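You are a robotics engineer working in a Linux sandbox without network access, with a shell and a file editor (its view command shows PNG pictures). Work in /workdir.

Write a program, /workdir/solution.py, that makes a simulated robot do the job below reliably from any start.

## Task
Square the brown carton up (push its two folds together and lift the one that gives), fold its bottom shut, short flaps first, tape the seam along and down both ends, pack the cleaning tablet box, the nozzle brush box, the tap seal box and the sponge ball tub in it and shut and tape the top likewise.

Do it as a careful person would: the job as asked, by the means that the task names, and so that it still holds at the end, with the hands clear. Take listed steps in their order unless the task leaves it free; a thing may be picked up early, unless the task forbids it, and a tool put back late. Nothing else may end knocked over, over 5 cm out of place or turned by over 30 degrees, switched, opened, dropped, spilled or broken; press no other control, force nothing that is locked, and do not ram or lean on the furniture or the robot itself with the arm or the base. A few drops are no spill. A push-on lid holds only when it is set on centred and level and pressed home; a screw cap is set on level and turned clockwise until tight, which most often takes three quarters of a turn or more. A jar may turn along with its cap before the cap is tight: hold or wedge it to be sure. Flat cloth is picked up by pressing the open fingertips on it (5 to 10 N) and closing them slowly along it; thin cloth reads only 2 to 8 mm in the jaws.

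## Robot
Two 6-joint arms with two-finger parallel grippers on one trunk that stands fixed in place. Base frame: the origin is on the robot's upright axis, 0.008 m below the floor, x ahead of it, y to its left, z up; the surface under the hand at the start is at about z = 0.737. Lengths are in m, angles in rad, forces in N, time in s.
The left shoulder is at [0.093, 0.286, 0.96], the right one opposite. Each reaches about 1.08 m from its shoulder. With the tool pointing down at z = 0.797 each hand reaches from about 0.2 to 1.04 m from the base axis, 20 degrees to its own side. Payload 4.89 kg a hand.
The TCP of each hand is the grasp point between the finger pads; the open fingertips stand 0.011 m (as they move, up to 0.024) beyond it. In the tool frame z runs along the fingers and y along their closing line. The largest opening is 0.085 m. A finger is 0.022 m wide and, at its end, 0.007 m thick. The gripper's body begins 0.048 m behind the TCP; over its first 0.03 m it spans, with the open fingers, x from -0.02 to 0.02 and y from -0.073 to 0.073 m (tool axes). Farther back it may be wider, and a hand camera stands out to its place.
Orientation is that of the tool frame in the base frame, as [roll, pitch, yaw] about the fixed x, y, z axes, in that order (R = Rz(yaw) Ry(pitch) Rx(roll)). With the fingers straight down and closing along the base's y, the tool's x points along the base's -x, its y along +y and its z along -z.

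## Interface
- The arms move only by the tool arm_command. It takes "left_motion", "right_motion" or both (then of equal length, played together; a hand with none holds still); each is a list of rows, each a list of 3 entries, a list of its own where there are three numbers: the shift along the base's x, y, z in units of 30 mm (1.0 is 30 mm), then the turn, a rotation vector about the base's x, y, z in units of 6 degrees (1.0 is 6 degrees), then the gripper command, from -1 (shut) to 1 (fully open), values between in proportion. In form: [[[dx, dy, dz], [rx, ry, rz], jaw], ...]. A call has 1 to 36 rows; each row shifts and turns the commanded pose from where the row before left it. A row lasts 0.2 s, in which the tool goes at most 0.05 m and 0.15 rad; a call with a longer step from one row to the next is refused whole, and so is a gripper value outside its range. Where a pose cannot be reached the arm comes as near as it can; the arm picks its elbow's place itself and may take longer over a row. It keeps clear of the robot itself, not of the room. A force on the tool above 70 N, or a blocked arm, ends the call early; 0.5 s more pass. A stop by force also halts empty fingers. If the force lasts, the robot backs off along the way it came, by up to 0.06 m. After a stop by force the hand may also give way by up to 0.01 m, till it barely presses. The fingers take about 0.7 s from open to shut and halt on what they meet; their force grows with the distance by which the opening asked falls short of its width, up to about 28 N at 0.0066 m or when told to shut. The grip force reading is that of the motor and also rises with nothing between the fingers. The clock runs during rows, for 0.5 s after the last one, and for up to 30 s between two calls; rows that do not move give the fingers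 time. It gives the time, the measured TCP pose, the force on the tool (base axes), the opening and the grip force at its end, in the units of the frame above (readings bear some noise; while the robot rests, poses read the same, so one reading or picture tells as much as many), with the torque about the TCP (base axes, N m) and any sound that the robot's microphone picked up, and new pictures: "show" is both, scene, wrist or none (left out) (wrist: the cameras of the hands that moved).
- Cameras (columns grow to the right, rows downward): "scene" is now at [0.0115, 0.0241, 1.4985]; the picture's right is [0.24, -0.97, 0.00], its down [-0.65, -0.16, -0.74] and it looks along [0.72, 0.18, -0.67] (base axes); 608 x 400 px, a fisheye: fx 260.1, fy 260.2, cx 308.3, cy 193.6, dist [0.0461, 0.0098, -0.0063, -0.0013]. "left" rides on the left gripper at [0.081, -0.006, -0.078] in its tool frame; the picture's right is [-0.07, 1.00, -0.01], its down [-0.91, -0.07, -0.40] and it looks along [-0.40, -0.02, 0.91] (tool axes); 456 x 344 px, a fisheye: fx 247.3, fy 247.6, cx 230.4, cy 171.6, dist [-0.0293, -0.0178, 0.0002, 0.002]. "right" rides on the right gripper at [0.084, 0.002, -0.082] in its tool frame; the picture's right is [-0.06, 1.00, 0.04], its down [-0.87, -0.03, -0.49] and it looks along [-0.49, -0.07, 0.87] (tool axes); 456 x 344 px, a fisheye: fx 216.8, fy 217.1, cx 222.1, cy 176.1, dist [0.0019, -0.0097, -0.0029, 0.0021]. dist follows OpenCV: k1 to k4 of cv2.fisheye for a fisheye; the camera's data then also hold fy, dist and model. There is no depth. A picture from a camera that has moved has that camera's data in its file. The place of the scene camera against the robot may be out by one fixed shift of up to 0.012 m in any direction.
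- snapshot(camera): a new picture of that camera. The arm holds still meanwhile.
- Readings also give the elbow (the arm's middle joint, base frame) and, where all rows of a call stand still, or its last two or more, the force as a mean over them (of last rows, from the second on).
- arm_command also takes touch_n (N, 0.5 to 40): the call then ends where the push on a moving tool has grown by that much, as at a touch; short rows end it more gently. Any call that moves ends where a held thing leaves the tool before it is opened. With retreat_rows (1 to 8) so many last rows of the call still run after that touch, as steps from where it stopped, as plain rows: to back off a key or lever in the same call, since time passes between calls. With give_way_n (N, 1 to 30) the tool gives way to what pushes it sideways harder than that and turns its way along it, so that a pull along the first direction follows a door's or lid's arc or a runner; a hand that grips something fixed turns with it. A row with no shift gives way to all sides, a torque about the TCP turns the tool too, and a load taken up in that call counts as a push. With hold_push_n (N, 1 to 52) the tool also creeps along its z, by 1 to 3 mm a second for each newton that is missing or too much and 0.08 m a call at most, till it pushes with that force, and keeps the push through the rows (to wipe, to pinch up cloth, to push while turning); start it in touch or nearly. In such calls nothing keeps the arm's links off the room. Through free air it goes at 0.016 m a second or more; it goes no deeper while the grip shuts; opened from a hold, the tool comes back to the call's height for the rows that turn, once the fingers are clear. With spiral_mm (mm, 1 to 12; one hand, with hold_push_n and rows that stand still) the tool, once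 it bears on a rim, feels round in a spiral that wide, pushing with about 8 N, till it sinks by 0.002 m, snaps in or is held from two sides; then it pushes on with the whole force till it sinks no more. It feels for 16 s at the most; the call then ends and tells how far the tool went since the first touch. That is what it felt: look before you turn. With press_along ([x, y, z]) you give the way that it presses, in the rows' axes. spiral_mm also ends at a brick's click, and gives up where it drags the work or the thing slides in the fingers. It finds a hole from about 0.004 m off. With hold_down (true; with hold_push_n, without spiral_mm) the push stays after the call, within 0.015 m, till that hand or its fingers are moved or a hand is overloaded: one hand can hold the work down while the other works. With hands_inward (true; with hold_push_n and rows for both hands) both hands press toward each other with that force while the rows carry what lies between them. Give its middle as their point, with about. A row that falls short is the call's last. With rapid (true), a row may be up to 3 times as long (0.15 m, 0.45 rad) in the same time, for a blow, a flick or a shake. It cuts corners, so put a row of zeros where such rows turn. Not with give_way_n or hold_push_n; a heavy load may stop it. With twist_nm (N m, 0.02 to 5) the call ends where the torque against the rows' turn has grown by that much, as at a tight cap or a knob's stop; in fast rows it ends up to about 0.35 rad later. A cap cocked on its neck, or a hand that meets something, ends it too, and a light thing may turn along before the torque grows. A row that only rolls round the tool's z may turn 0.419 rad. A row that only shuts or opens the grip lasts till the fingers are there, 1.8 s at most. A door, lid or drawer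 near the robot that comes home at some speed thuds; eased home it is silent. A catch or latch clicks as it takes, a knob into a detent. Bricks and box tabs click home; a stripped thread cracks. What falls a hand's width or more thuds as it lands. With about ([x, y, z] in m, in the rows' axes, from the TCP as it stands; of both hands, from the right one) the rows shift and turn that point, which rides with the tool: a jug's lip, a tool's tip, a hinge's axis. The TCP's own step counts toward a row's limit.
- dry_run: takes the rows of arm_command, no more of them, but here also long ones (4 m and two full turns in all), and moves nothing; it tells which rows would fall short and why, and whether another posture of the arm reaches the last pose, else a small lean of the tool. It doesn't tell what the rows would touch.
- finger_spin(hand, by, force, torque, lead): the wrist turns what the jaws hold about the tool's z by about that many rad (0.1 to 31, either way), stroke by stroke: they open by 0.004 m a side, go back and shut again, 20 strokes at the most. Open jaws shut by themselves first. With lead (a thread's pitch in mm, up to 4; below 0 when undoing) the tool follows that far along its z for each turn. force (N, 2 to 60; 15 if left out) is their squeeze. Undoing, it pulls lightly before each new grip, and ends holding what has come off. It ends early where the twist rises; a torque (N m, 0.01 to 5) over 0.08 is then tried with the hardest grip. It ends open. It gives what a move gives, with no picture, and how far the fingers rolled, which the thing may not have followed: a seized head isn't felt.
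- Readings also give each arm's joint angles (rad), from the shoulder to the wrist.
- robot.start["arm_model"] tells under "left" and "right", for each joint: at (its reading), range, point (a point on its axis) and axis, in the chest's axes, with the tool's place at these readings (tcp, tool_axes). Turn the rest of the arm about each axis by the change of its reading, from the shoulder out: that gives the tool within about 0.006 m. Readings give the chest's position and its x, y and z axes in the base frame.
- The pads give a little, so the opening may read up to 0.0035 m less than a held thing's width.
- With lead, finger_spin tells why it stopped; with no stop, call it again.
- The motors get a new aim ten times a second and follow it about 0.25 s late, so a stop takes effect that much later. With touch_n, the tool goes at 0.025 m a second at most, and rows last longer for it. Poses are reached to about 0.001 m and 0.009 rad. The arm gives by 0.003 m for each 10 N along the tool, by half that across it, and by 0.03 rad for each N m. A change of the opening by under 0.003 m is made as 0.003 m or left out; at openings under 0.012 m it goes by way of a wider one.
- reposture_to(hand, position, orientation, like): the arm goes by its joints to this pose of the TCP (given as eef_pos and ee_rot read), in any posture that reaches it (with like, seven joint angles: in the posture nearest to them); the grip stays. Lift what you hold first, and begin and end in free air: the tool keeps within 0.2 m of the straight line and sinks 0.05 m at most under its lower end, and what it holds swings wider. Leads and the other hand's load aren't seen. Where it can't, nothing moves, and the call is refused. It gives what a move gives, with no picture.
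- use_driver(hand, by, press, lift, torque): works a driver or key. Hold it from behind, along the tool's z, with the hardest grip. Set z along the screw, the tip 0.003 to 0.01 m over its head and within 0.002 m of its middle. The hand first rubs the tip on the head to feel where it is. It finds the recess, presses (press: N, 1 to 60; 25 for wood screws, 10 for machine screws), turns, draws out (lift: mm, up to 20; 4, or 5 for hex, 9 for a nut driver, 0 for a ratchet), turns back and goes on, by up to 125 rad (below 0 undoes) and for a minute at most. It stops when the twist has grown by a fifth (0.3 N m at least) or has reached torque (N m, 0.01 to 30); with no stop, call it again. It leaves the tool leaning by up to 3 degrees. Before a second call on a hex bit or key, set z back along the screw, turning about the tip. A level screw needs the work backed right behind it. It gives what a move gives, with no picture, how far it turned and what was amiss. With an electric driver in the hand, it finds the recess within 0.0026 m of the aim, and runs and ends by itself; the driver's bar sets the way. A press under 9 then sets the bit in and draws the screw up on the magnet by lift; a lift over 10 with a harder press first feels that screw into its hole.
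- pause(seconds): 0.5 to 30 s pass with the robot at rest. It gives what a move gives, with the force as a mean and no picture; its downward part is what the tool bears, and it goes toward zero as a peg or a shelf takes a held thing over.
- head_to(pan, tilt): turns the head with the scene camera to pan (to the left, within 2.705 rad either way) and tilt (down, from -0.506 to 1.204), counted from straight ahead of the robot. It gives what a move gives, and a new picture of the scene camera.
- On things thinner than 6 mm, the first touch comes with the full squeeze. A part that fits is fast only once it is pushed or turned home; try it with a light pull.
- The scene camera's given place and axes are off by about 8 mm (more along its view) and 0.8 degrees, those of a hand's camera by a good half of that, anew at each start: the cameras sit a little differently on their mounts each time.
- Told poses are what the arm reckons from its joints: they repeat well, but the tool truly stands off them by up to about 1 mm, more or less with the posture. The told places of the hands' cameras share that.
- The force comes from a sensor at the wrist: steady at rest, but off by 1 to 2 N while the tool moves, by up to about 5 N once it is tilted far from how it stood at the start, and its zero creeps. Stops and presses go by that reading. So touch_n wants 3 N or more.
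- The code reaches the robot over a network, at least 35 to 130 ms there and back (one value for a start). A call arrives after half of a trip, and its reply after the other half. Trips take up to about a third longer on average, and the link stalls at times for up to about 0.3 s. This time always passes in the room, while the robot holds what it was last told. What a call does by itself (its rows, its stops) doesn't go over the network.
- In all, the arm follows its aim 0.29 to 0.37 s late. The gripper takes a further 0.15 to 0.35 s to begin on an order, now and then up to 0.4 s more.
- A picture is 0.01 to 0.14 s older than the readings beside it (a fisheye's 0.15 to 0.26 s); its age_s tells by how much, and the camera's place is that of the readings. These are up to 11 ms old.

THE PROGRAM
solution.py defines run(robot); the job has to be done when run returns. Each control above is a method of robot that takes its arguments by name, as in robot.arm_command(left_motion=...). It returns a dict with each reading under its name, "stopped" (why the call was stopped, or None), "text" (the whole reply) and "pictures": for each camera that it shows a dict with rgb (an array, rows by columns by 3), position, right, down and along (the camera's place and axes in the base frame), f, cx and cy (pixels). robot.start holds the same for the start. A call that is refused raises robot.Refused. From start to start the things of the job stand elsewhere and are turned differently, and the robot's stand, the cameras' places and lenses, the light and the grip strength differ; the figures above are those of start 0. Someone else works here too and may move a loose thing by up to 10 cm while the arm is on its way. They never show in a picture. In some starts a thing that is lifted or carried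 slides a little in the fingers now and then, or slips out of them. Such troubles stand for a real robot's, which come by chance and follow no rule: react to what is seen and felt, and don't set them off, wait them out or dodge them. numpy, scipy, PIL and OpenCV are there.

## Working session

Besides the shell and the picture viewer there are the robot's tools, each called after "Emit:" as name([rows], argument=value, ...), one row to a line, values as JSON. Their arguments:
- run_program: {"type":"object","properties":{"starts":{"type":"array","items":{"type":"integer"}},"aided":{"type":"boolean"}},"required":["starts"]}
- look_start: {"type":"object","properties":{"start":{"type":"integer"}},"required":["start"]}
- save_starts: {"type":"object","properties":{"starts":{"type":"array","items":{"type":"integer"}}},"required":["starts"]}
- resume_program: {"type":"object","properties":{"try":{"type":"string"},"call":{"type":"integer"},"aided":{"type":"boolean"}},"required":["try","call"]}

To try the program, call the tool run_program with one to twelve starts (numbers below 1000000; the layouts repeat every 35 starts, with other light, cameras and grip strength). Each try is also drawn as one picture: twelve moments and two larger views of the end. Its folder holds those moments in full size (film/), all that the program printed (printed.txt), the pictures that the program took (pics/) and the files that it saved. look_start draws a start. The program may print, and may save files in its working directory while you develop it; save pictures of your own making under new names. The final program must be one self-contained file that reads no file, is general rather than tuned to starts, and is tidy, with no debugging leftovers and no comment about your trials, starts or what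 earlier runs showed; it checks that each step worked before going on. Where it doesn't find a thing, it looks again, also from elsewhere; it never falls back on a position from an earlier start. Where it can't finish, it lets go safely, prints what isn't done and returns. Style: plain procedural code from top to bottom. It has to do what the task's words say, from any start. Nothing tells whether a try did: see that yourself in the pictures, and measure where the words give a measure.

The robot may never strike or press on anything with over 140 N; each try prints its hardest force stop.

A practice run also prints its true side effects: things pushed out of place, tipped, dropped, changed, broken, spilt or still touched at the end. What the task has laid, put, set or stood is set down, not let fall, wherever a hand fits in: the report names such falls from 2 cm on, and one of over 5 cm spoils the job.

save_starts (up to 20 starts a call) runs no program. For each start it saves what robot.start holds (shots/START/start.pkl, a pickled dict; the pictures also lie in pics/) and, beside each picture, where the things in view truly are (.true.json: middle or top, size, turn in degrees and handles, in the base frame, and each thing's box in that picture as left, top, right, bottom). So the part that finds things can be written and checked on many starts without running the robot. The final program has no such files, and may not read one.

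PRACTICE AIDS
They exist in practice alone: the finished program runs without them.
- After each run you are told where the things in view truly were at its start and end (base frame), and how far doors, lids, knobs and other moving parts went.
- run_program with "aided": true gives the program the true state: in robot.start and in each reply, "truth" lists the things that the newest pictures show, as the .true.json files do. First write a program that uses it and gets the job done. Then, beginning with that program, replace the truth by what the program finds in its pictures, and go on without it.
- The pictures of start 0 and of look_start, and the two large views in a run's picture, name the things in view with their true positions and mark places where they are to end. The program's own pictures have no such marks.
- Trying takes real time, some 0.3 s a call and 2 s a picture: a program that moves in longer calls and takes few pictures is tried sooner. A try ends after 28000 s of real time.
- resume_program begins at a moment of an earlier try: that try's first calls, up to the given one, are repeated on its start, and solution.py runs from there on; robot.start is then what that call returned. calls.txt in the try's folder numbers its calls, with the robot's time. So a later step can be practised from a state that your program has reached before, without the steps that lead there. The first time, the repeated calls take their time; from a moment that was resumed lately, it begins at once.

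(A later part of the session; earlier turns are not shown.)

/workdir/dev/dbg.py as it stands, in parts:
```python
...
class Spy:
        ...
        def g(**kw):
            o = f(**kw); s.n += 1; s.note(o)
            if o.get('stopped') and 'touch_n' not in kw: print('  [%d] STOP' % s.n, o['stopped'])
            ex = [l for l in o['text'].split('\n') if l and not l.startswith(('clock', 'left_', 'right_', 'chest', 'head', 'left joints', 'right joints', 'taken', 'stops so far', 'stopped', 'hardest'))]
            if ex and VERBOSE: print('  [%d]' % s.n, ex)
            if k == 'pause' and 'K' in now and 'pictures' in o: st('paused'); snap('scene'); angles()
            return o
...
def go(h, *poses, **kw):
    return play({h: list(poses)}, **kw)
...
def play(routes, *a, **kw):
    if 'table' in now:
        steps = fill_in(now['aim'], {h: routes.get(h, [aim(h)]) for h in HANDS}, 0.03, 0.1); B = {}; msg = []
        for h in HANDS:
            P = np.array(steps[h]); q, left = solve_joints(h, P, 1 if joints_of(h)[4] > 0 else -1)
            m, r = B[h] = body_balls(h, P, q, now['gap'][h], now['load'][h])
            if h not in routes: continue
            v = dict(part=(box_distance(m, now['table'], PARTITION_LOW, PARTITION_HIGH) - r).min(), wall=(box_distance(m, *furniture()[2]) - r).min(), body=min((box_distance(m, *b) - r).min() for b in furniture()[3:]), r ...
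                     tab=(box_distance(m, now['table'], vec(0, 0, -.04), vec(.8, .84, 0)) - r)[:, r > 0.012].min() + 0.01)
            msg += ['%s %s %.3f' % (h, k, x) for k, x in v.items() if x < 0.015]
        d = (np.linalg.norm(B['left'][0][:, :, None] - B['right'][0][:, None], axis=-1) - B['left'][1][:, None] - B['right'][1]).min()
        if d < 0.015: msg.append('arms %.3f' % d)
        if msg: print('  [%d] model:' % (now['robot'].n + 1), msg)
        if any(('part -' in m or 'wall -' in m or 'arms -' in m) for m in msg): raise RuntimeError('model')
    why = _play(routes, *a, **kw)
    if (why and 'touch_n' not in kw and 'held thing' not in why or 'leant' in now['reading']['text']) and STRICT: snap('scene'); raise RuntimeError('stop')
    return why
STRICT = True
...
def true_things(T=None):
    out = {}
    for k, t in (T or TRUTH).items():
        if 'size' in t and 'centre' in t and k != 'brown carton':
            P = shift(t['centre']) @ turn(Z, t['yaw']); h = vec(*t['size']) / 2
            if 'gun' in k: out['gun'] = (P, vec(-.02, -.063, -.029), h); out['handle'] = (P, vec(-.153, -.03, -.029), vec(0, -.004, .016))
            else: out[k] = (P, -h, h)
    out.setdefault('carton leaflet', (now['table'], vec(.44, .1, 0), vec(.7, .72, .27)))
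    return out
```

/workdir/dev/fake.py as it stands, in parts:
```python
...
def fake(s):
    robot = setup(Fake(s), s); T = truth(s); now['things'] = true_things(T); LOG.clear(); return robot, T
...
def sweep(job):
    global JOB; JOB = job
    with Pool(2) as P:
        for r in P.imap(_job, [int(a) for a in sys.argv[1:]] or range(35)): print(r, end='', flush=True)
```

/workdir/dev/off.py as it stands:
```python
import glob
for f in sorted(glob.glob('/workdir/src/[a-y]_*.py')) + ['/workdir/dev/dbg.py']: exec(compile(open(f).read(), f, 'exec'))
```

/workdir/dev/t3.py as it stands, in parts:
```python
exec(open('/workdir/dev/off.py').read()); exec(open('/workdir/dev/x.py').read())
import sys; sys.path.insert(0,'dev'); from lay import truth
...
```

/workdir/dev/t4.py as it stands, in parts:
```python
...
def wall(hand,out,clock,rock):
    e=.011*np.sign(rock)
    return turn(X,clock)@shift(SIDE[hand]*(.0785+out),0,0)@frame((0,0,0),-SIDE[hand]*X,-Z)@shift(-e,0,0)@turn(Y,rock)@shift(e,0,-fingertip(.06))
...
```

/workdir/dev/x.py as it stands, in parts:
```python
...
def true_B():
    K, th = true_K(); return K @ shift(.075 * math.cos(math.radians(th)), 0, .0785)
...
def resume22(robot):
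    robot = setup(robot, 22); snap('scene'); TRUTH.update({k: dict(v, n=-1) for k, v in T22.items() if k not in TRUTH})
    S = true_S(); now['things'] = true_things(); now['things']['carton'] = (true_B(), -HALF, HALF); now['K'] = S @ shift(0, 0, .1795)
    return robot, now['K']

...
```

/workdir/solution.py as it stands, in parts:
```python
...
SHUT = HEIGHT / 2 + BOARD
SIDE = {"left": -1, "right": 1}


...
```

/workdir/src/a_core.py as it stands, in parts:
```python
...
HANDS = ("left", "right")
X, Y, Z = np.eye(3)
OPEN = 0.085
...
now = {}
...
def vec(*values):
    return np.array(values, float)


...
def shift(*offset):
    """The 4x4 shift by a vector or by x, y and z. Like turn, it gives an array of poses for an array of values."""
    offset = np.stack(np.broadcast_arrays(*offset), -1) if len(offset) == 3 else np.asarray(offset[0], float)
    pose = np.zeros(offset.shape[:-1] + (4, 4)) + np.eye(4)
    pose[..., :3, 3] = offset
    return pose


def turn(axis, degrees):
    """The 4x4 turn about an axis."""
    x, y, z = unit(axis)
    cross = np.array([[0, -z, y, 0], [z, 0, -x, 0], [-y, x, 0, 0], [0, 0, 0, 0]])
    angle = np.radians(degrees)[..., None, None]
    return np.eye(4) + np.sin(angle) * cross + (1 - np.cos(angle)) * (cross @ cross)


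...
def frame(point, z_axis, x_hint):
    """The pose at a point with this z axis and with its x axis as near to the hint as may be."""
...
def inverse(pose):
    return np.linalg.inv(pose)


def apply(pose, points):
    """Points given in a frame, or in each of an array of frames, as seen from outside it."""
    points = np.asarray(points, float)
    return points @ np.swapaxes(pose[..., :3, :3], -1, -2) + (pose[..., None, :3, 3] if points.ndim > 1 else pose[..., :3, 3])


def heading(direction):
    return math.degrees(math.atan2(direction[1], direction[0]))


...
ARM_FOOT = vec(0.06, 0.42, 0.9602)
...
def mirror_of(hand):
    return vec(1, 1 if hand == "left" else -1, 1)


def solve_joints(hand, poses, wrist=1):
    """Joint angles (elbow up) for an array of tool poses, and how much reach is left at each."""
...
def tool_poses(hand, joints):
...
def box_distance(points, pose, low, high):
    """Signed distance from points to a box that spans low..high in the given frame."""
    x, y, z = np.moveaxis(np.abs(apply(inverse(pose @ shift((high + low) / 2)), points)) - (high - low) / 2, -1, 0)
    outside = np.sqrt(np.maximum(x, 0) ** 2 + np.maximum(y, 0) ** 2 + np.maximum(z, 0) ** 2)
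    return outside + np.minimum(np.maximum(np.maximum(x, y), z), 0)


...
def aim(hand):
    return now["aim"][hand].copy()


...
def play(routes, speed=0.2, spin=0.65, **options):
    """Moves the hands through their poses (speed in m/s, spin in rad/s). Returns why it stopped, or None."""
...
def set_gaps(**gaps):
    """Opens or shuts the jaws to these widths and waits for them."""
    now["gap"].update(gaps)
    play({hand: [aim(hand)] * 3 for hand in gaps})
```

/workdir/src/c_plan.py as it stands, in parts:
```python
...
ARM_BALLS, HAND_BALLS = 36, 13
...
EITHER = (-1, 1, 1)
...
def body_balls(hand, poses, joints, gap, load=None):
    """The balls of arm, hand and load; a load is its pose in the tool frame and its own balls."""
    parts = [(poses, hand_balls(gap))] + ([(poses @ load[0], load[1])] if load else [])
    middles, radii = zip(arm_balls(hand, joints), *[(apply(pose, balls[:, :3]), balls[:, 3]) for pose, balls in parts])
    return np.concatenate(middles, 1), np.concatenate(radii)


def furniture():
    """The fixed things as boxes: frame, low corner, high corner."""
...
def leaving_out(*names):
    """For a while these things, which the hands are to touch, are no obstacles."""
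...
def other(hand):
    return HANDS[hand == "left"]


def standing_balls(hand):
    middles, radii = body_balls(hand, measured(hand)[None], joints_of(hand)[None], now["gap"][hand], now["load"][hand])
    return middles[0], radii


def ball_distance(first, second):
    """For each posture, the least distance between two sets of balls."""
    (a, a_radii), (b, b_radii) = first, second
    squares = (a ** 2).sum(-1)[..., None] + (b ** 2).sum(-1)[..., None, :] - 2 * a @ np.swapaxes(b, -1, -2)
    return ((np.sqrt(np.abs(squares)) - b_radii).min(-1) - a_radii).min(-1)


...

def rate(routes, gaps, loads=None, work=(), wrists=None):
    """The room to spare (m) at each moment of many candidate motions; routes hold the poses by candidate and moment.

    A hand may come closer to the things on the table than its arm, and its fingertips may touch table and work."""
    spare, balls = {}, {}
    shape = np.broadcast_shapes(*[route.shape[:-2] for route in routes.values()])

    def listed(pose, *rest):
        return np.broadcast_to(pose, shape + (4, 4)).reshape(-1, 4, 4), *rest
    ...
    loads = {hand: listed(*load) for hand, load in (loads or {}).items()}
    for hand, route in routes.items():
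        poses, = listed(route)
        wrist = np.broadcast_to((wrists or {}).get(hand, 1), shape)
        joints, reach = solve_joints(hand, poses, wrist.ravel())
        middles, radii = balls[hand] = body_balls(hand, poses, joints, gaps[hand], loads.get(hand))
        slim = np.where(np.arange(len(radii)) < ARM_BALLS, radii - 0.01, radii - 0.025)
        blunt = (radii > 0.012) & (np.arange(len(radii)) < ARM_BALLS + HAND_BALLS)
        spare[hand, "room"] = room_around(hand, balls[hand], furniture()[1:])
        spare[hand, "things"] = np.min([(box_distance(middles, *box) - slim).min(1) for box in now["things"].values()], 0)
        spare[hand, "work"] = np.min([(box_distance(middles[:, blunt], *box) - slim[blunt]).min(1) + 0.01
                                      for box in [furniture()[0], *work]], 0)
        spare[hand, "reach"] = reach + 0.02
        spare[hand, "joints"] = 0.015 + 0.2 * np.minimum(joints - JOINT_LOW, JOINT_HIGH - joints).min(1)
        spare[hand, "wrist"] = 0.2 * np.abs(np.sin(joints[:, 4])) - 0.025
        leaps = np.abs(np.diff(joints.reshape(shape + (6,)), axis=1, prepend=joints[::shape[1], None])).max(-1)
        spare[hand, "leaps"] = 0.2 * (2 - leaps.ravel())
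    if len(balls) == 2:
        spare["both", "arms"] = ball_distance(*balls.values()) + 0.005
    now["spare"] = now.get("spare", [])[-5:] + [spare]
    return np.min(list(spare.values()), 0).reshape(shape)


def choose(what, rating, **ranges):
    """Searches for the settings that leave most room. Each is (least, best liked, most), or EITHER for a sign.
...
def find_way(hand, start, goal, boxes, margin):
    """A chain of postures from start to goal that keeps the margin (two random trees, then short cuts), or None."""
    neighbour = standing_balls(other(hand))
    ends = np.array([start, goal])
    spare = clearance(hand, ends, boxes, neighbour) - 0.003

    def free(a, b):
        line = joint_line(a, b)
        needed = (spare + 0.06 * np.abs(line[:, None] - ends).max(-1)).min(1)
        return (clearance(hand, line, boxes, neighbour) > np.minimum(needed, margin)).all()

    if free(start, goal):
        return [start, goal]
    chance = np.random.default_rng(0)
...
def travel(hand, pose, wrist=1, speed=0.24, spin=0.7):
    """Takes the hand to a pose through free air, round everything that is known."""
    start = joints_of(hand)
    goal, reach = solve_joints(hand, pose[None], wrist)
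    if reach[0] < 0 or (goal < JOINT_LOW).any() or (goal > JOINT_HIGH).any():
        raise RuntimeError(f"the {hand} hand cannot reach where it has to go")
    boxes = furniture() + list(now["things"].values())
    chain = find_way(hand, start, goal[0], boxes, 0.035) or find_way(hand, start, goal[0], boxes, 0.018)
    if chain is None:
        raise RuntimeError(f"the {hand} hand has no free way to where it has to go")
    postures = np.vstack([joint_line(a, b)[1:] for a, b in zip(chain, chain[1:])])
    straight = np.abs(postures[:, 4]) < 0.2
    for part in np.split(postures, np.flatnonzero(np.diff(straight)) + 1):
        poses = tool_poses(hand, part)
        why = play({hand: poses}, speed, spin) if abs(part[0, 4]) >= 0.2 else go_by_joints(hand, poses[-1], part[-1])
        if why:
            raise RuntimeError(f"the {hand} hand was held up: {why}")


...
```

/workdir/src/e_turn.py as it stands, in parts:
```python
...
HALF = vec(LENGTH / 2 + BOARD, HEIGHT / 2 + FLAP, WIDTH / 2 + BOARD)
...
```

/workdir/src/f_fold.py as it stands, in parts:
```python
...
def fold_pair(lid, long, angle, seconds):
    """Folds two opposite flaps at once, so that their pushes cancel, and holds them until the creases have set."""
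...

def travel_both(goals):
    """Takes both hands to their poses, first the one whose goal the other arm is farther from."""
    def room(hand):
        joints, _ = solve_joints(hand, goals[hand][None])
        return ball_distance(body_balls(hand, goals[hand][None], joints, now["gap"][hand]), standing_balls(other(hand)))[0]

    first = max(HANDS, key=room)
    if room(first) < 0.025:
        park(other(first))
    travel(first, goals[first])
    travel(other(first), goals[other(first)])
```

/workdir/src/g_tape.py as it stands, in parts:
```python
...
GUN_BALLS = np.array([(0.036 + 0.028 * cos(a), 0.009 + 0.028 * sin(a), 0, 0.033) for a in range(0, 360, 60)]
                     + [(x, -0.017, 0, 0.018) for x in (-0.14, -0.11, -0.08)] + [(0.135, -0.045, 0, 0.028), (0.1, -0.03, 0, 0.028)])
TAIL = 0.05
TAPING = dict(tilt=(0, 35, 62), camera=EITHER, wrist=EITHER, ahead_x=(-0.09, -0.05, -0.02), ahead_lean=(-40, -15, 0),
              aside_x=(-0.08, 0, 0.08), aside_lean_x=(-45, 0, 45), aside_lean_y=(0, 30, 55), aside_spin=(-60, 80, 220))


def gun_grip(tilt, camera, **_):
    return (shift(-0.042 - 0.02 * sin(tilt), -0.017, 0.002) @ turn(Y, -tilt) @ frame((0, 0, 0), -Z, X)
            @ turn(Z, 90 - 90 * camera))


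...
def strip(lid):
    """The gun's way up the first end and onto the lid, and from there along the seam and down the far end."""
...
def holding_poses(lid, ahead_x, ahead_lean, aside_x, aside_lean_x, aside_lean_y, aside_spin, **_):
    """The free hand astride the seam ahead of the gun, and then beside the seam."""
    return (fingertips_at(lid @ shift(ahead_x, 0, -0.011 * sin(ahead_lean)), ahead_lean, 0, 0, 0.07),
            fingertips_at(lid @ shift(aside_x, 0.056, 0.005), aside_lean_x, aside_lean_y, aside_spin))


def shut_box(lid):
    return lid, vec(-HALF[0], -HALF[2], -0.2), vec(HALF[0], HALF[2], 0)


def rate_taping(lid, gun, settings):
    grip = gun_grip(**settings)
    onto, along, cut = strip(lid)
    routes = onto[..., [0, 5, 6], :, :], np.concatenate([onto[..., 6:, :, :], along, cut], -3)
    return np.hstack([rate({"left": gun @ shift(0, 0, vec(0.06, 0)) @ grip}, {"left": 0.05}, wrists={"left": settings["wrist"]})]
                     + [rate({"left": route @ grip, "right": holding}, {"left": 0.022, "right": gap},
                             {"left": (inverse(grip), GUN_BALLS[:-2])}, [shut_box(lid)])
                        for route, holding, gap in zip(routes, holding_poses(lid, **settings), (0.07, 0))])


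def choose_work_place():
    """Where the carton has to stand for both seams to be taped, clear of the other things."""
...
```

Emit:
resume_program(try="029_start22", call=14, aided=true)

```text
start 22: the program crashed; ended at 196 s after 33 calls; force stops 0; side effects: parcel back is still touched; parcel back bottom is still touched; parcel right bottom is still touched; parcel front bottom is still touched; picture: runs/047_start22/film.png
truly, at the start (base frame, m): brown carton middle [0.558, -0.098, 0.73], turned -117.0 degrees; cleaning tablet box middle [0.842, 0.036, 0.745], turned 64.0 degrees; brown carton inside top [0.518, -0.078, 0.807], turned -117.0 degrees; nozzle brush box middle [0.618, 0.096, 0.742], turned 154.0 degrees; tap seal box middle [0.765, 0.122, 0.742], turned 70.0 degrees; sponge ball tub middle [0.654, 0.258, 0.745], turned -111.0 degrees; brown carton back top flap middle [0.569, -0.272, 0.739], turned to 0.0 degrees (shut 90.0, open 0.0); brown carton front top flap middle [0.637, -0.138, 0.73], turned to 0.0 degrees (shut 90.0, open 0.0); brown carton left top flap middle [0.65, -0.105, 0.737], turned to 0.0 degrees (shut 90.0, open 0.0); brown carton back wall middle [0.49, -0.232, 0.739], turned to 178.0 degrees (shut 90.0, open 0.0); brown carton left wall middle [0.574, -0.067, 0.737], turned to 2.0 degrees (shut 90.0, open 0.0); brown carton back bottom flap middle [0.411, -0.192, 0.739], turned to 0.0 degrees (shut 90.0, open 0.0); brown carton front bottom flap middle [0.479, -0.058, 0.73], turned to 0.0 degrees (shut 90.0, open 0.0); brown carton left bottom flap middle [0.498, -0.028, 0.737], turned to 0.0 degrees (shut 90.0, open 0.0); carton leaflet middle [0.908, -0.309, 0.861], turned -123.0 degrees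; red tape gun middle [0.48, -0.425, 0.757], turned -30.0 degrees
truly, at the end (base frame, m): brown carton middle [0.461, -0.093, 0.865], turned 179.0 degrees; cleaning tablet box middle [0.842, 0.036, 0.745], turned 64.0 degrees; brown carton inside top [0.453, -0.169, 0.91], turned 179.0 degrees; nozzle brush box middle [0.618, 0.096, 0.742], turned 154.0 degrees; tap seal box middle [0.765, 0.122, 0.742], turned 70.0 degrees; red tape gun middle [0.48, -0.425, 0.757], turned -30.0 degrees; brown carton back wall middle [0.455, -0.247, 0.867], turned to 90.9 degrees (shut 90.0, open 0.0); brown carton back top flap middle [0.466, -0.244, 0.779], turned to 6.8 degrees (shut 90.0, open 0.0); brown carton back bottom flap middle [0.449, -0.207, 0.916], turned to 91.1 degrees (shut 90.0, open 0.0); brown carton right bottom flap middle [0.379, -0.168, 0.893], turned to 104.2 degrees (shut 90.0, open 0.0); brown carton right wall middle [0.347, -0.167, 0.851], turned to 89.1 degrees (shut 90.0, open 0.0); brown carton right top flap middle [0.358, -0.169, 0.767], turned to 0.0 degrees (shut 90.0, open 0.0); brown carton left bottom flap middle [0.526, -0.17, 0.916], turned to 99.5 degrees (shut 90.0, open 0.0); brown carton left wall middle [0.569, -0.172, 0.881], turned to 89.1 degrees (shut 90.0, open 0.0); brown carton left top flap middle [0.58, -0.174, 0.796], turned to 0.0 degrees (shut 90.0, open 0.0); brown carton front bottom flap middle [0.452, -0.13, 0.921], turned to 81.9 degrees (shut 90.0, open 0.0)
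truly, parts that move: brown carton back top flap turns from 90 (shut) to 0 (open) degrees: 0 at the start, 0 to 6.8 on the way, 6.8 at the end; brown carton front top flap turns from 90 (shut) to 0 (open) degrees: 0 at the start, 0 to 1.8 on the way, 1.7 at the end; brown carton left top flap turns from 90 (shut) to 0 (open) degrees: 0 at the start, 0 to 0 on the way, 0 at the end; brown carton back wall turns from 90 (shut) to 0 (open) degrees: 178 at the start, 87.7 to 178 on the way, 90.9 at the end; brown carton left wall turns from 90 (shut) to 0 (open) degrees: 2 at the start, 2 to 92.3 on the way, 89.1 at the end; brown carton back bottom flap turns from 90 (shut) to 0 (open) degrees: 0 at the start, -1.8 to 91.1 on the way, 91.1 at the end; brown carton front bottom flap turns from 90 (shut) to 0 (open) degrees: 0 at the start, 0 to 90.2 on the way, 81.9 at the end; brown carton left bottom flap turns from 90 (shut) to 0 (open) degrees: 0 at the start, 0 to 158.3 on the way, 99.5 at the end
  [5] model: ['right lim 0.013']
  [10] model: ['right tab 0.003']
      bB=-0 fB=0 lB=0 rB=-0 bT=-0 lT=-0 rT=0 bW=90 lW=90 rW=90
[20] paused L p(-74 2 -25) e(2 1 3) F(4.9 1.1 6.2) w0.0 R p(77 0 -28) e(0 -0 1) F(-1.0 -0.1 2.7) w0.0
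      bB=-0 fB=0 lB=158 rB=140 fT=1 lT=-0 rT=0 bW=90 lW=90 rW=90
      bB=-0 fB=0 lB=96 rB=85 fT=1 lT=-0 rT=0 bW=90 lW=90 rW=90
  plan fold the flaps 0.027 (3s) swap=1 lx0=18 lx1=13 ly0=-3 ly1=-25 lspin=86 rx0=8 rx1=9 ry0=-3 ry1=25 rspin=86 | 0b.arms=0.027@8
[27] paused L p(-6 -27 26) e(-0 -1 4) F(2.2 -1.9 4.8) w0.0 R p(3 27 26) e(-0 1 4) F(-0.5 3.1 7.7) w0.0
      bB=90 fB=90 lB=96 rB=90 bT=1 fT=2 lT=0 bW=91 lW=89 rW=89
True
      bB=53 fB=53 lB=96 rB=88 bT=1 fT=2 lT=0 bW=91 lW=89 rW=89
[[-0.8629  0.5053  0.      0.1001]
 [-0.5053 -0.8629  0.      0.305 ]
 [ 0.      0.      1.      0.1795]
 [ 0.      0.      0.      1.    ]]
  [32] ['the left forearm leant on something, up to 65 N']
Traceback (most recent call last):
  File "solution.py", line 935, in run
    travel('left', G @ shift(0, 0, .06) @ g, p['wrist']); go('left', G @ g, speed=.08); set_gaps(left=0); go('left', G @ shift(0, 0, .06) @ g, speed=.08); snap('left'); print(gunstate())
    ~~~~~~^^^^^^^^^^^^^^^^^^^^^^^^^^^^^^^^^^^^^^^^^^^^^^
  File "solution.py", line 554, in travel
    why = play({hand: poses}, speed, spin) if abs(part[0, 4]) >= 0.2 else go_by_joints(hand, poses[-1], part[-1])
          ~~~~^^^^^^^^^^^^^^^^^^^^^^^^^^^^
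  File "solution.py", line 820, in play
    if (why and 'touch_n' not in kw and 'held thing' not in why or 'leant' in now['reading']['text']) and STRICT: snap('scene'); raise RuntimeError('stop')
                                                                                                                                 ^^^^^^^^^^^^^^^^^^^^^^^^^^
RuntimeError: stop
```

View /workdir/runs/047_start22/film.png

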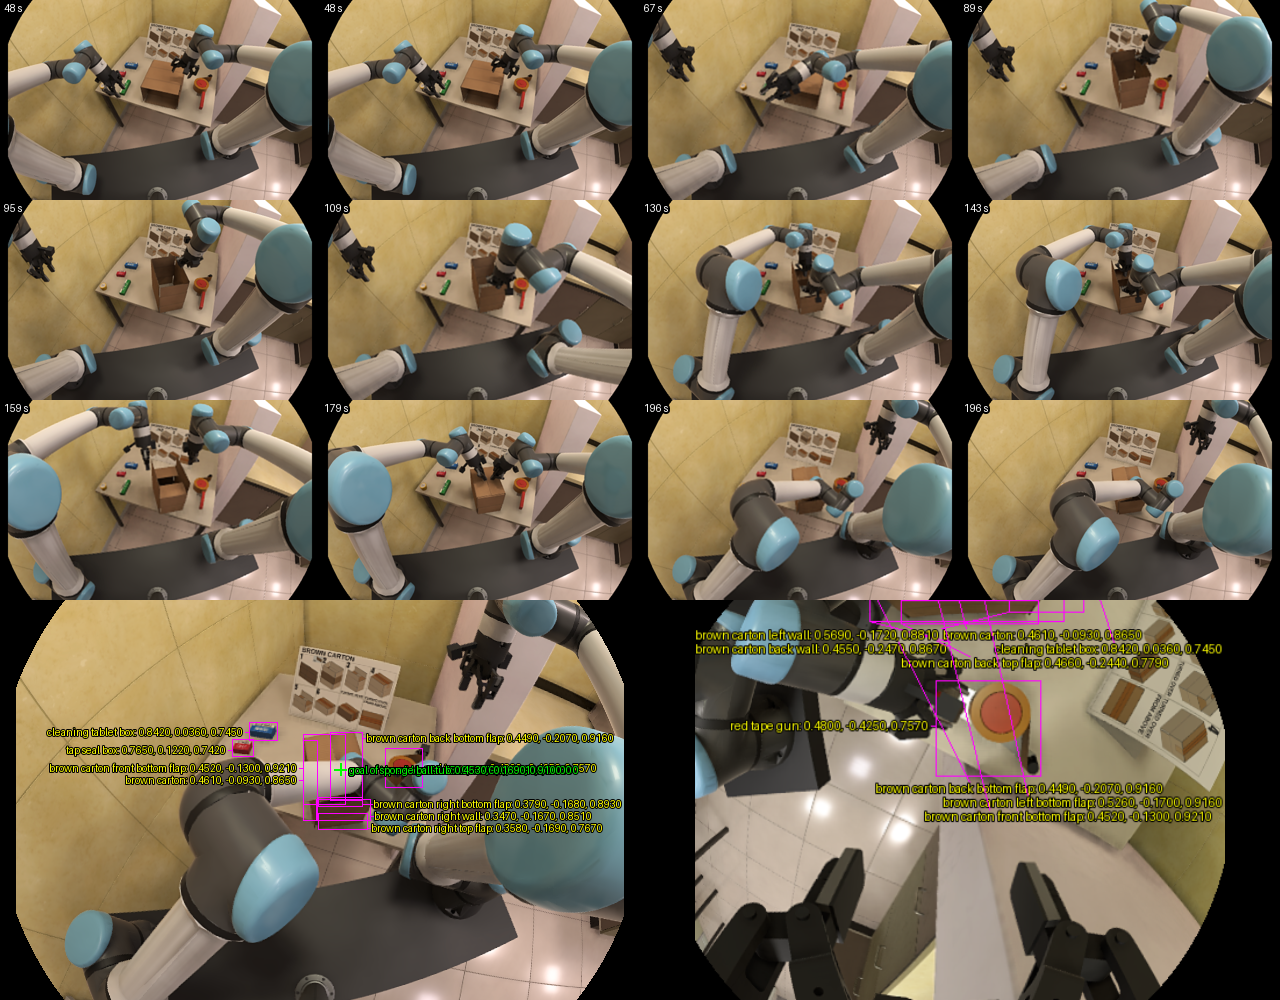

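```bash
cd /workdir && python3 - <<'E'
p='src/g_tape.py'; s=open(p).read()
s=s.replace('''    return np.hstack([rate({"left": gun @ shift(0, 0, vec(0.06, 0)) @ grip}, {"left": 0.05}, wrists={"left": settings["wrist"]})]
''','''    return np.hstack([rate({"left": gun @ shift(0, 0, vec(0.06, 0)) @ grip}, {"left": 0.05}, work=[shut_box(lid, 0.065)],
                           wrists={"left": settings["wrist"]})]
''').replace('''def shut_box(lid):
    return lid, vec(-HALF[0], -HALF[2], -0.2), vec(HALF[0], HALF[2], 0)''','''def shut_box(lid, top=0.0):
    return lid, vec(-HALF[0], -HALF[2], -0.2), vec(HALF[0], HALF[2], top)''')
open(p,'w').write(s)
E
cat > dev/t6.py <<'E'
exec(open('/workdir/dev/fake.py').read())
QUIET=1; NEED=-9
def job(robot,T,s): choose_work_place()
sweep(job)
E
export OMP_NUM_THREADS=1 OPENBLAS_NUM_THREADS=1; python3 dev/t6.py | paste - - | sed 's/plan work on the carton//; s/\t */ /; s/ahead.*|/|/' | cut -c1-180
```

```text
 0 29 (6s) 0.029 (6s) x=0.11 y=0.28 yaw=-110 tilt=39 camer=1 wrist=-1 | 1b.arms=0.032@2 2r.room=0.034@0 2b.arms=0.029@3 4r.reach=0.031@0 4b.arms=0.032@2 5r.room=0.034@0 5b.arms=0.0
 1 29 (6s) 0.030 (6s) x=0.11 y=0.32 yaw=-149 tilt=35 camer=1 wrist=1 | 0l.room=0.030@0 3l.room=0.030@0
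 2 40 (6s) 0.040 (6s) x=0.12 y=0.34 yaw=-156 tilt=28 camer=1 wrist=-1 | 
 3 29 (6s) 0.030 (6s) x=0.11 y=0.32 yaw=-107 tilt=21 camer=1 wrist=1 | 1b.arms=0.030@2 2b.arms=0.033@3 4r.reach=0.033@0 4b.arms=0.030@2 5b.arms=0.033@3
 4 34 (6s) 0.035 (6s) x=0.11 y=0.31 yaw=-106 tilt=62 camer=1 wrist=1 | 0l.room=0.035@0 0l.work=0.035@1 3l.room=0.035@0 3l.work=0.035@1
 5 10 (5s) 0.011 (5s) x=0.19 y=0.40 yaw=-148 tilt=62 camer=1 wrist=1 | 0l.work=0.011@0 1b.arms=0.014@2 2l.room=0.011@7 2l.things=0.011@8 3l.work=0.011@0 4b.arms=0.014@2 5l.room=0.0
 6 39 (6s) 0.040 (6s) x=0.11 y=0.43 yaw=-97 tilt=19 camer=1 wrist=-1 | 
 7 36 (6s) 0.037 (6s) x=0.11 y=0.39 yaw=-100 tilt=39 camer=-1 wrist=1 | 
 8 24 (6s) 0.024 (6s) x=0.11 y=0.40 yaw=-99 tilt=27 camer=1 wrist=-1 | 2r.room=0.026@0 2b.arms=0.024@3 5r.room=0.027@0 5b.arms=0.024@3
 9 40 (6s) 0.040 (6s) x=0.11 y=0.39 yaw=-99 tilt=23 camer=1 wrist=1 | 
10 25 (6s) 0.025 (6s) x=0.17 y=0.34 yaw=-152 tilt=45 camer=-1 wrist=1 | 0l.room=0.026@1 0l.work=0.028@0 1l.joints=0.025@0 2l.things=0.029@8 3l.room=0.026@1 3l.work=0.028@0
11 38 (6s) 0.039 (6s) x=0.12 y=0.40 yaw=-97 tilt=43 camer=1 wrist=1 | 
12 35 (7s) 0.035 (7s) x=0.13 y=0.37 yaw=-109 tilt=32 camer=1 wrist=1 | 1b.arms=0.035@2 4b.arms=0.035@2
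13 40 (6s) 0.040 (6s) x=0.17 y=0.39 yaw=-100 tilt=20 camer=1 wrist=1 | 
14 40 (6s) 0.042 (6s) x=0.11 y=0.34 yaw=-112 tilt=30 camer=1 wrist=1 | 
15 27 (6s) 0.027 (6s) x=0.11 y=0.43 yaw=-100 tilt=0.00 camer=1 wrist=1 | 2l.room=0.034@7 2r.room=0.029@0 2b.arms=0.027@2 5l.room=0.034@7 5r.room=0.029@0 5b.arms=0.027@2
16 40 (6s) 0.040 (6s) x=0.11 y=0.38 yaw=-104 tilt=31 camer=1 wrist=1 | 
17 35 (6s) 0.036 (6s) x=0.12 y=0.42 yaw=-97 tilt=21 camer=1 wrist=1 | 2b.arms=0.036@9 5b.arms=0.036@9
18 35 (6s) 0.035 (6s) x=0.11 y=0.43 yaw=-96 tilt=24 camer=1 wrist=1 | 2l.room=0.036@7 2b.arms=0.035@2 3l.work=0.036@1 5l.room=0.036@7 5b.arms=0.035@2
19 31 (6s) 0.031 (6s) x=0.11 y=0.35 yaw=-160 tilt=7 camer=1 wrist=1 | 0l.room=0.031@0 1l.joints=0.031@0 1r.room=0.032@0 2l.room=0.036@8 2l.joints=0.033@0 3l.room=0.031@0 4l.joints=
20 40 (6s) 0.040 (6s) x=0.11 y=0.39 yaw=-99 tilt=37 camer=1 wrist=1 | 
21 30 (6s) 0.030 (6s) x=0.11 y=0.41 yaw=-103 tilt=27 camer=1 wrist=1 | 2r.room=0.031@0 2b.arms=0.030@3 5r.room=0.032@0 5b.arms=0.030@3
22 3 (6s) 0.003 (6s) x=0.13 y=0.29 yaw=-126 tilt=0.00 camer=1 wrist=1 | 3l.work=0.003@1
23 21 (6s) 0.022 (6s) x=0.11 y=0.34 yaw=-107 tilt=33 camer=1 wrist=-1 | 0l.reach=0.022@0 3l.work=0.022@1 3l.reach=0.022@0
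24 40 (6s) 0.042 (6s) x=0.11 y=0.36 yaw=-107 tilt=36 camer=1 wrist=1 | 
25 32 (6s) 0.033 (6s) x=0.11 y=0.41 yaw=-100 tilt=34 camer=-1 wrist=1 | 2r.room=0.034@0 2b.arms=0.033@2 5r.room=0.035@0 5b.arms=0.033@2
26 38 (6s) 0.039 (6s) x=0.11 y=0.37 yaw=-107 tilt=24 camer=1 wrist=1 | 
27 38 (6s) 0.038 (6s) x=0.11 y=0.32 yaw=-124 tilt=30 camer=1 wrist=-1 | 
28 29 (6s) 0.030 (6s) x=0.11 y=0.40 yaw=-97 tilt=36 camer=1 wrist=1 | 2r.room=0.030@0 2b.arms=0.030@2 5r.room=0.034@0 5b.arms=0.030@2
29 40 (6s) 0.041 (6s) x=0.11 y=0.34 yaw=-147 tilt=36 camer=1 wrist=-1 | 
30 40 (6s) 0.043 (6s) x=0.12 y=0.33 yaw=-116 tilt=26 camer=1 wrist=1 | 
31 35 (6s) 0.036 (6s) x=0.11 y=0.34 yaw=-121 tilt=27 camer=1 wrist=-1 | 3l.work=0.036@1
32 30 (6s) 0.031 (6s) x=0.11 y=0.38 yaw=-97 tilt=29 camer=1 wrist=1 | 2r.room=0.036@0 2b.arms=0.031@3 5b.arms=0.031@3
33 40 (6s) 0.040 (6s) x=0.12 y=0.34 yaw=-154 tilt=28 camer=1 wrist=-1 | 
34 39 (5s) 0.039 (5s) x=0.11 y=0.31 yaw=-137 tilt=56 camer=1 wrist=1 | 
```

```bash
cd /workdir
python3 - <<'E'
p='src/c_plan.py'; s=open(p).read()
a=s.index("def ball_distance"); b=s.index("def rate(")
s=s[:a]+'''def loose_things():
    return [(pose, low, high) for pose, boxes in now["things"].values() for low, high in boxes]


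def ball_distance(first, second):
    """For each posture, the distance of each ball of one set to the nearest of another."""
    (a, a_radii), (b, b_radii) = first, second
    squares = (a ** 2).sum(-1)[..., None] + (b ** 2).sum(-1)[..., None, :] - 2 * a @ np.swapaxes(b, -1, -2)
    return (np.sqrt(np.abs(squares)) - b_radii).min(-1) - a_radii


def room_around(hand, balls, boxes):
    """For each posture, the distance of each ball to the boxes and to its own arm."""
    middles, radii = balls
    foot = np.broadcast_to((ARM_FOOT - np.outer([0, 0.1], Z)) * mirror_of(hand), (len(middles), 2, 3))
    trunk = np.concatenate([foot, middles[:, :20]], 1), np.concatenate([[0.07, 0.07], radii[:20]]) + 0.012
    room = np.min([box_distance(middles, *box) for box in boxes], 0) - radii
    room[:, 35:] = np.minimum(room[:, 35:], ball_distance((middles[:, 35:], radii[35:]), trunk))
    return room


def clearance(hand, joints, boxes, neighbour):
    balls = body_balls(hand, tool_poses(hand, joints), joints, now["gap"][hand], now["load"][hand])
    return np.minimum(room_around(hand, balls, boxes), ball_distance(balls, neighbour))


'''+s[b:]
s=s.replace('''furniture()[1:])
''','''furniture()[1:]).min(1)
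        spare[hand, "shoulder"] = ball_distance(balls[hand], (ARM_FOOT[None] * mirror_of(other(hand)), 0.17)).min(1)
''').replace('for box in now["things"].values()], 0)','for box in loose_things()], 0)').replace("ball_distance(*balls.values()) + 0.005","ball_distance(*balls.values()).min(1) + 0.005")
s=s.replace("needed = (spare + 0.06 * np.abs(line[:, None] - ends).max(-1)).min(1)","needed = (spare + 0.06 * np.abs(line[:, None] - ends).max(-1, keepdims=True)).min(1)")
s=s.replace('''    spare = clearance(hand, ends, boxes, neighbour) - 0.003
''','''    room = clearance(hand, ends, boxes, neighbour) - 0.003
    spare = np.where(np.arange(room.shape[1]) < ARM_BALLS, room[:, :ARM_BALLS].min(1)[:, None], room.min(1)[:, None])
    if spare[1, 0] < 0:
        return None
''').replace('furniture() + list(now["things"].values())','furniture() + loose_things()')
s+='''

def make_way(hand, poses, wrists=1):
    """Takes a hand that is not needed away from the table's middle and from these poses of the other hand."""
    def pose(azimuth, radius, height):
        return (shift(ARM_FOOT * mirror_of(hand)) @ turn(Z, SIDE[hand] * azimuth) @ shift(radius, 0, height)
                @ frame((0, 0, 0), -Z, SIDE[hand] * Y))

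    def rating(parked):
        bench = (now["table"], vec(-0.1, 0.2, 0), vec(0.4, 0.65, 0.5))
        both = rate({hand: parked, other(hand): np.array(poses)[None]}, now["gap"], wrists={other(hand): wrists}, apart=0.05)
        return np.hstack([both, rate({hand: parked}, now["gap"], work=[bench])])

    if rating(aim(hand)[None, None]).min() < 0.03:
        travel(hand, pose(**choose("make way", lambda **settings: rating(pose(**settings)), needed=-0.035,
                                   azimuth=(-70, -10, 75), radius=(0.3, 0.36, 0.5), height=(0.05, 0.2, 0.42))))


def travel_both(goals):
    """Takes both hands to their poses, first the one whose goal the other arm is farther from."""
    def room(hand):
        joints, _ = solve_joints(hand, goals[hand][None])
        return ball_distance(body_balls(hand, goals[hand][None], joints, now["gap"][hand]), standing_balls(other(hand))).min()

    first = max(HANDS, key=room)
    if room(first) < 0.025:
        make_way(other(first), [goals[first]])
    travel(first, goals[first])
    travel(other(first), goals[other(first)])
'''
s=s.replace('''        both = rate({hand: parked, other(hand): np.array(poses)[None]}, now["gap"], wrists={other(hand): wrists}, apart=0.05)
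        return np.hstack([both, rate({hand: parked}, now["gap"], work=[bench])])
''','''        balls = body_balls(hand, parked[:, 0], solve_joints(hand, parked[:, 0])[0], now["gap"][hand])
        apart = ball_distance(balls, (middles.reshape(-1, 3), np.tile(radii, len(poses)))).min(1, keepdims=True)
        return np.hstack([0.005 + 0.35 * apart, rate({hand: parked}, now["gap"], work=[bench])])

    poses = np.array(poses)
    middles, radii = body_balls(other(hand), poses, solve_joints(other(hand), poses, np.array(wrists))[0], OPEN)''').replace(" needed=-0.035,","")
open(p,'w').write(s)
p='src/a_core.py'; s=open(p).read()
s=s.replace('''X, Y, Z = np.eye(3)''','''SIDE = {"left": -1, "right": 1}
X, Y, Z = np.eye(3)''')
open(p,'w').write(s)
p='src/f_fold.py'; s=open(p).read()
s=s[:s.index("\n\ndef travel_both")]
open(p,'w').write(s)
p='dev/dbg.py'; s=open(p).read()
a=s.index("            if 'gun' in k: out['gun']"); b=s.index("    return out")
s=s[:a]+'''            if 'gun' in k: out['gun'] = (P, GUN_BOXES)
            else: out[k] = (P, [(-h, h)])
    out.setdefault('carton leaflet', (now['table'], [(vec(.44, .1, 0), vec(.7, .72, .27))]))
'''+s[b:]
open(p,'w').write(s)
p='dev/x.py'; s=open(p).read()
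s=s.replace("(true_B(), -HALF, HALF)","(true_B(), [(-HALF, HALF)])")
open(p,'w').write(s)
E
cat > src/d_carry.py <<'E'


# ---------------------------------------------------------------- carrying

STAND_OFF = shift(0, 0, -0.06)


def balls_for(low, high, radius):
    """A grid of balls that fills a box."""
    steps = [np.linspace(a + radius * 0.7, b - radius * 0.7, math.ceil((b - a) / radius / 2.6) + (b - a < 2.6 * radius))
             for a, b in zip(low, high)]
    middles = np.stack(np.meshgrid(*steps), -1).reshape(-1, 3)
    return np.column_stack([middles, np.full(len(middles), radius)])


def plan_move(name, grip_and_goal, gap, **ranges):
    """The hand, the grip, the goal and the two wrist postures that leave most room for moving a thing."""
    start = now["things"][name][0]

    def rating(side, first, last, **settings):
        grip, goal = grip_and_goal(**settings)
        left, right = (np.hstack([rate({hand: place @ grip @ np.array([STAND_OFF, np.eye(4)])}, {hand: gap}, wrists={hand: wrist})
                                  for place, wrist in ((start, first), (goal, last))]) for hand in HANDS)
        return np.minimum(np.where(side < 0, left, right), np.where(first == last, 1, 0.034))

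    with leaving_out(name):
        chosen = choose(f"move the {name}", rating, side=EITHER, first=EITHER, last=EITHER, **ranges)
    hand, wrists = HANDS[int(chosen.pop("side") > 0)], (chosen.pop("first"), chosen.pop("last"))
    grip, goal = grip_and_goal(**chosen)
    make_way(other(hand), [start @ grip @ STAND_OFF, goal @ grip @ STAND_OFF], wrists)
    return hand, grip, goal, wrists


def take(name, hand, grip, wrist, gap, balls):
    pose, boxes = now["things"][name]
    now["gap"][hand] = gap
    travel(hand, pose @ grip @ STAND_OFF, wrist)
    play({hand: [pose @ grip]}, speed=0.08)
    set_gaps(**{hand: 0})
    del now["things"][name]
    now["load"][hand] = inverse(grip), balls
    play({hand: [shift(0, 0, 0.05) @ pose @ grip]}, speed=0.1)


def put(name, hand, goal, wrist, gap, boxes):
    grip = inverse(now["load"][hand][0])
    travel(hand, shift(0, 0, 0.05) @ goal @ grip, wrist, speed=0.2, spin=0.6)
    play({hand: [goal @ grip]}, speed=0.05)
    now["load"][hand] = None
    set_gaps(**{hand: gap})
    play({hand: [goal @ grip @ STAND_OFF]}, speed=0.08)
    now["things"][name] = goal, boxes
E
cat > src/e_turn.py <<'E'


# ---------------------------------------------------------------- turning the carton
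# Carton frame: the origin is its middle, x runs along its length, y to the top flaps and z to the back wall.
# Stand frame: the origin is on the table under the standing carton, x runs along its length to the right and z up.

LENGTH, WIDTH, HEIGHT, FLAP, BOARD = 0.22, 0.15, 0.101, 0.075, 0.0035
HALF = vec(LENGTH / 2 + BOARD, HEIGHT / 2 + FLAP, WIDTH / 2 + BOARD)
SHUT = HEIGHT / 2 + BOARD


def stand_bottom_up(stand):
    """Takes the lying carton by the upper one of its long bottom flaps and stands it on its top flaps."""
    def grip_and_goal(along, slant, camera, about):
        grip = (shift(along, 0.006 - HALF[1], WIDTH / 2 + BOARD / 2) @ turn(Z, slant) @ frame((0, 0, 0), Y, X)
                @ turn(Z, 90 - 90 * camera))
        return grip, stand @ turn(Z, 90 - 90 * about) @ shift(0, 0, HALF[1]) @ turn(X, -90)

    hand, grip, goal, wrists = plan_move("carton", grip_and_goal, 0.04, camera=EITHER, about=EITHER,
                                         along=(-0.05, 0, 0.05), slant=(-50, 0, 50))
    take("carton", hand, grip, wrists[0], 0.04, balls_for(-HALF, HALF, 0.025))
    put("carton", hand, goal, wrists[1], 0.03, [(-HALF, HALF)])
E
python3 - <<'E'
p='/workdir/src/g_tape.py'; s=open(p).read()
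s=s.replace("TAIL = 0.05\n","""GUN_BOXES = [(vec(-0.018, -0.045, -0.029), vec(0.09, 0.063, 0.029)), (vec(0.05, -0.063, -0.029), vec(0.154, -0.01, 0.029)),
             (vec(-0.153, -0.029, -0.029), vec(0, -0.005, 0.018))]
TAIL = 0.05
""")
s=s.replace("TAPING = dict(tilt=(0, 35, 62), camera=EITHER, wrist=EITHER, ahead_x","TILTS = (0, 35, 48)\nHOLDING = dict(ahead_x").replace("              aside_x=(-0.08","               aside_x=(-0.08")
s=s.replace("def gun_grip(tilt, camera, **_):","def gun_grip(tilt, camera=1):")
s=s[:s.index("def rate_taping")]+'''def rate_taping(lid, tilt, **holding):
    grip = gun_grip(tilt)
    onto, along, cut = strip(lid)
    routes = onto[..., [0, 5, 6], :, :], np.concatenate([onto[..., 6:, :, :], along, cut], -3)
    return np.hstack([rate({"left": route @ grip, "right": pose}, {"left": 0.022, "right": gap},
                           {"left": (inverse(grip), GUN_BALLS[:-2])}, [shut_box(lid)])
                      for route, pose, gap in zip(routes, holding_poses(lid, **holding), (0.07, 0))])


def rate_fetching(lid, gun, tilt, wrist):
    return rate({"left": gun @ gun_grip(tilt) @ np.array([STAND_OFF, np.eye(4)])}, {"left": 0.05}, work=[shut_box(lid, 0.065)],
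                wrists={"left": wrist})


def lay_out_work():
    """Where the carton has to stand for both seams to be taped, and where the gun is to lie meanwhile."""
    rim = balls_for(-vec(HALF[0], HALF[2], 0), vec(HALF[0], HALF[2], 0.03), 0.012)[:, :3]

    def place(x, y, yaw, height):
        return now["table"] @ shift(x, y, height) @ turn(Z, yaw)

    def rate_stand(x, y, yaw, **settings):
        room = np.min([box_distance(apply(place(x, y, yaw, 0), rim), *box).min(-1) for box in loose_things()], 0)
        return np.hstack([room] + [rate_taping(place(x, y, yaw, height + SHUT), **settings) for height in (SHUT, HALF[1])])

    def rate_rest(x, y, yaw, wrist):
        gun = place(x, y, yaw, 0.029)
        middles = apply(gun, GUN_BALLS[:, :3])
        bench = now["table"], vec(0.03, 0.15, 0), vec(0.4, 0.6, 0.1)
        room = [(box_distance(middles, *box) - GUN_BALLS[:, 3]).min(-1) + slack for box, slack in ((bench, 0.025), (furniture()[1], 0))]
        return np.hstack(room + [rate_fetching(stand @ shift(0, 0, HALF[1] + SHUT), gun, chosen["tilt"], wrist)])

    with leaving_out("carton", "gun"):
        chosen = choose("work on the carton", rate_stand, x=(0.11, 0.115, 0.2), y=(0.3, 0.38, 0.47), tilt=TILTS,
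                        yaw=(-160, -155 - heading(now["table"][:3, 0]), -80), **HOLDING)
        stand = place(chosen["x"], chosen["y"], chosen["yaw"], 0)
        rest = choose("lay the gun ready", rate_rest, x=(0.04, 0.07, 0.25), y=(0.05, 0.065, 0.1), yaw=(-35, 0, 35), wrist=EITHER)
    return stand, place(rest["x"], rest["y"], rest["yaw"], 0.029)


def move_gun(goal):
    hand, grip, goal, wrists = plan_move("gun", lambda **settings: (gun_grip(**settings), goal), 0.05, tilt=TILTS, camera=EITHER)
    take("gun", hand, grip, wrists[0], 0.05, GUN_BALLS)
    put("gun", hand, goal, wrists[1], 0.05, GUN_BOXES)


def fetch_gun(lid):
    """Takes the gun in the left hand in a grip that suits this seam. Returns the right hand's poses for holding the carton."""
    def rating(tilt, wrist, **holding):
        return np.hstack([rate_fetching(lid, gun, tilt, wrist), rate_taping(lid, tilt, **holding)])

    gun = now["things"]["gun"][0]
    with leaving_out("carton", "gun"):
        chosen = choose("tape the seam", rating, tilt=TILTS, wrist=EITHER, **HOLDING)
    grip = gun_grip(chosen["tilt"])
    make_way("right", [gun @ grip @ STAND_OFF, strip(lid)[0][0] @ grip], [chosen["wrist"], 1])
    take("gun", "left", grip, chosen["wrist"], 0.05, GUN_BALLS)
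    return chosen
'''
open(p,'w').write(s)
E
cat > dev/t5.py <<'E'
exec(open('/workdir/dev/fake.py').read())
QUIET=.024; STRICT=False
def job(robot,T,s):
    tb=now['table']; home=now['things']['gun'][0]; S,rest=lay_out_work(); move_gun(rest)
    now['things']['carton']=(tb@shift(.14,.38,.0785)@turn(Z,-90),[(-HALF,HALF)])
    stand_bottom_up(S); F=S@shift(0,0,.1795)
    fold_pair(F,False,153,8); fold_pair(F,True,95,8)
    p=fetch_gun(F); g=gun_grip(p['tilt']); H1,H2=holding_poses(F,**p); onto,along,cut=strip(F)
    travel('left',onto[0]@g); now['gap']['right']=.07; travel('right',shift(0,0,.09)@H1); go('right',H1); go('left',*onto@g)
    now['things']['carton']=(F,[shut_box(F)[1:]]); go('right',shift(0,0,.03)@H1); now['gap']['right']=0; travel('right',shift(0,0,.03)@H2); go('right',H2)
    now['load']['left']=inverse(g),GUN_BALLS[:-2]; go('left',*along@g,*cut@g); go('right',shift(0,0,.03)@H2)
    make_way('right',[rest@g@STAND_OFF,cut[-1]@g],[p['wrist'],1]); put('gun','left',rest,p['wrist'],.05,GUN_BOXES)
    now['things']['carton']=(S@shift(0,0,.108),[shut_box(F)[1:]]); move_gun(home)
sweep(job)
E
sed -i "s/if x < 0.015\]/if x < dict(tab=0, lim=.004).get(k, .012)]/; s/if d < 0.015: msg/if d < 0.012: msg/" dev/dbg.py
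export OMP_NUM_THREADS=1 OPENBLAS_NUM_THREADS=1; time python3 dev/t5.py 22 0 5 13 29 19 3 11 10 15 | cut -c1-220
```

```text
22 40 30 40 40 40 40 27 31 40 40 40 40 (14s)
 0 38 40 40 40 40 26 40 40 (12s)
  FAIL the right hand cannot reach where it has to go ['job:9', 'travel:202']
 5 40 40 40 40 34 40 27 40 40 40 11 40 (15s)
  plan move the gun 0.012 (0s) side=1 first=1 last=1 tilt=0.00 camer=1 | 1l.things=0.012@1 3r.things=0.012@1
13 40 40 40 40 40 40 40 27 40 40 40 40 40 (14s)
  [1] model: ['right part 0.011']
29 40 40 40 40 40 40 40 27 40 40 40 40 40 (15s)
19 40 40 40 40 (5s)
  [1] model: ['right part -0.000']
  FAIL model ['job:4', 'move_gun:89', 'plan_move:30', 'make_way:240', 'travel:211', 'play:50']
 3 32 40 40 40 40 40 40 27 32 40 (12s)
  FAIL the right hand cannot reach where it has to go ['job:9', 'travel:202']
11 40 40 34 40 (5s)
  [1] model: ['right part -0.002']
  FAIL model ['job:4', 'move_gun:89', 'plan_move:30', 'make_way:240', 'travel:211', 'play:50']
10 35 40 40 40 34 40 40 27 38 40 (13s)
  FAIL the right hand cannot reach where it has to go ['job:9', 'travel:202']
15 27 40 36 40 (5s)
  [1] model: ['right part -0.006']
  FAIL model ['job:4', 'move_gun:89', 'plan_move:30', 'make_way:240', 'travel:211', 'play:50']
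real	0m57.296s
user	1m36.877s
sys	0m10.145s
```

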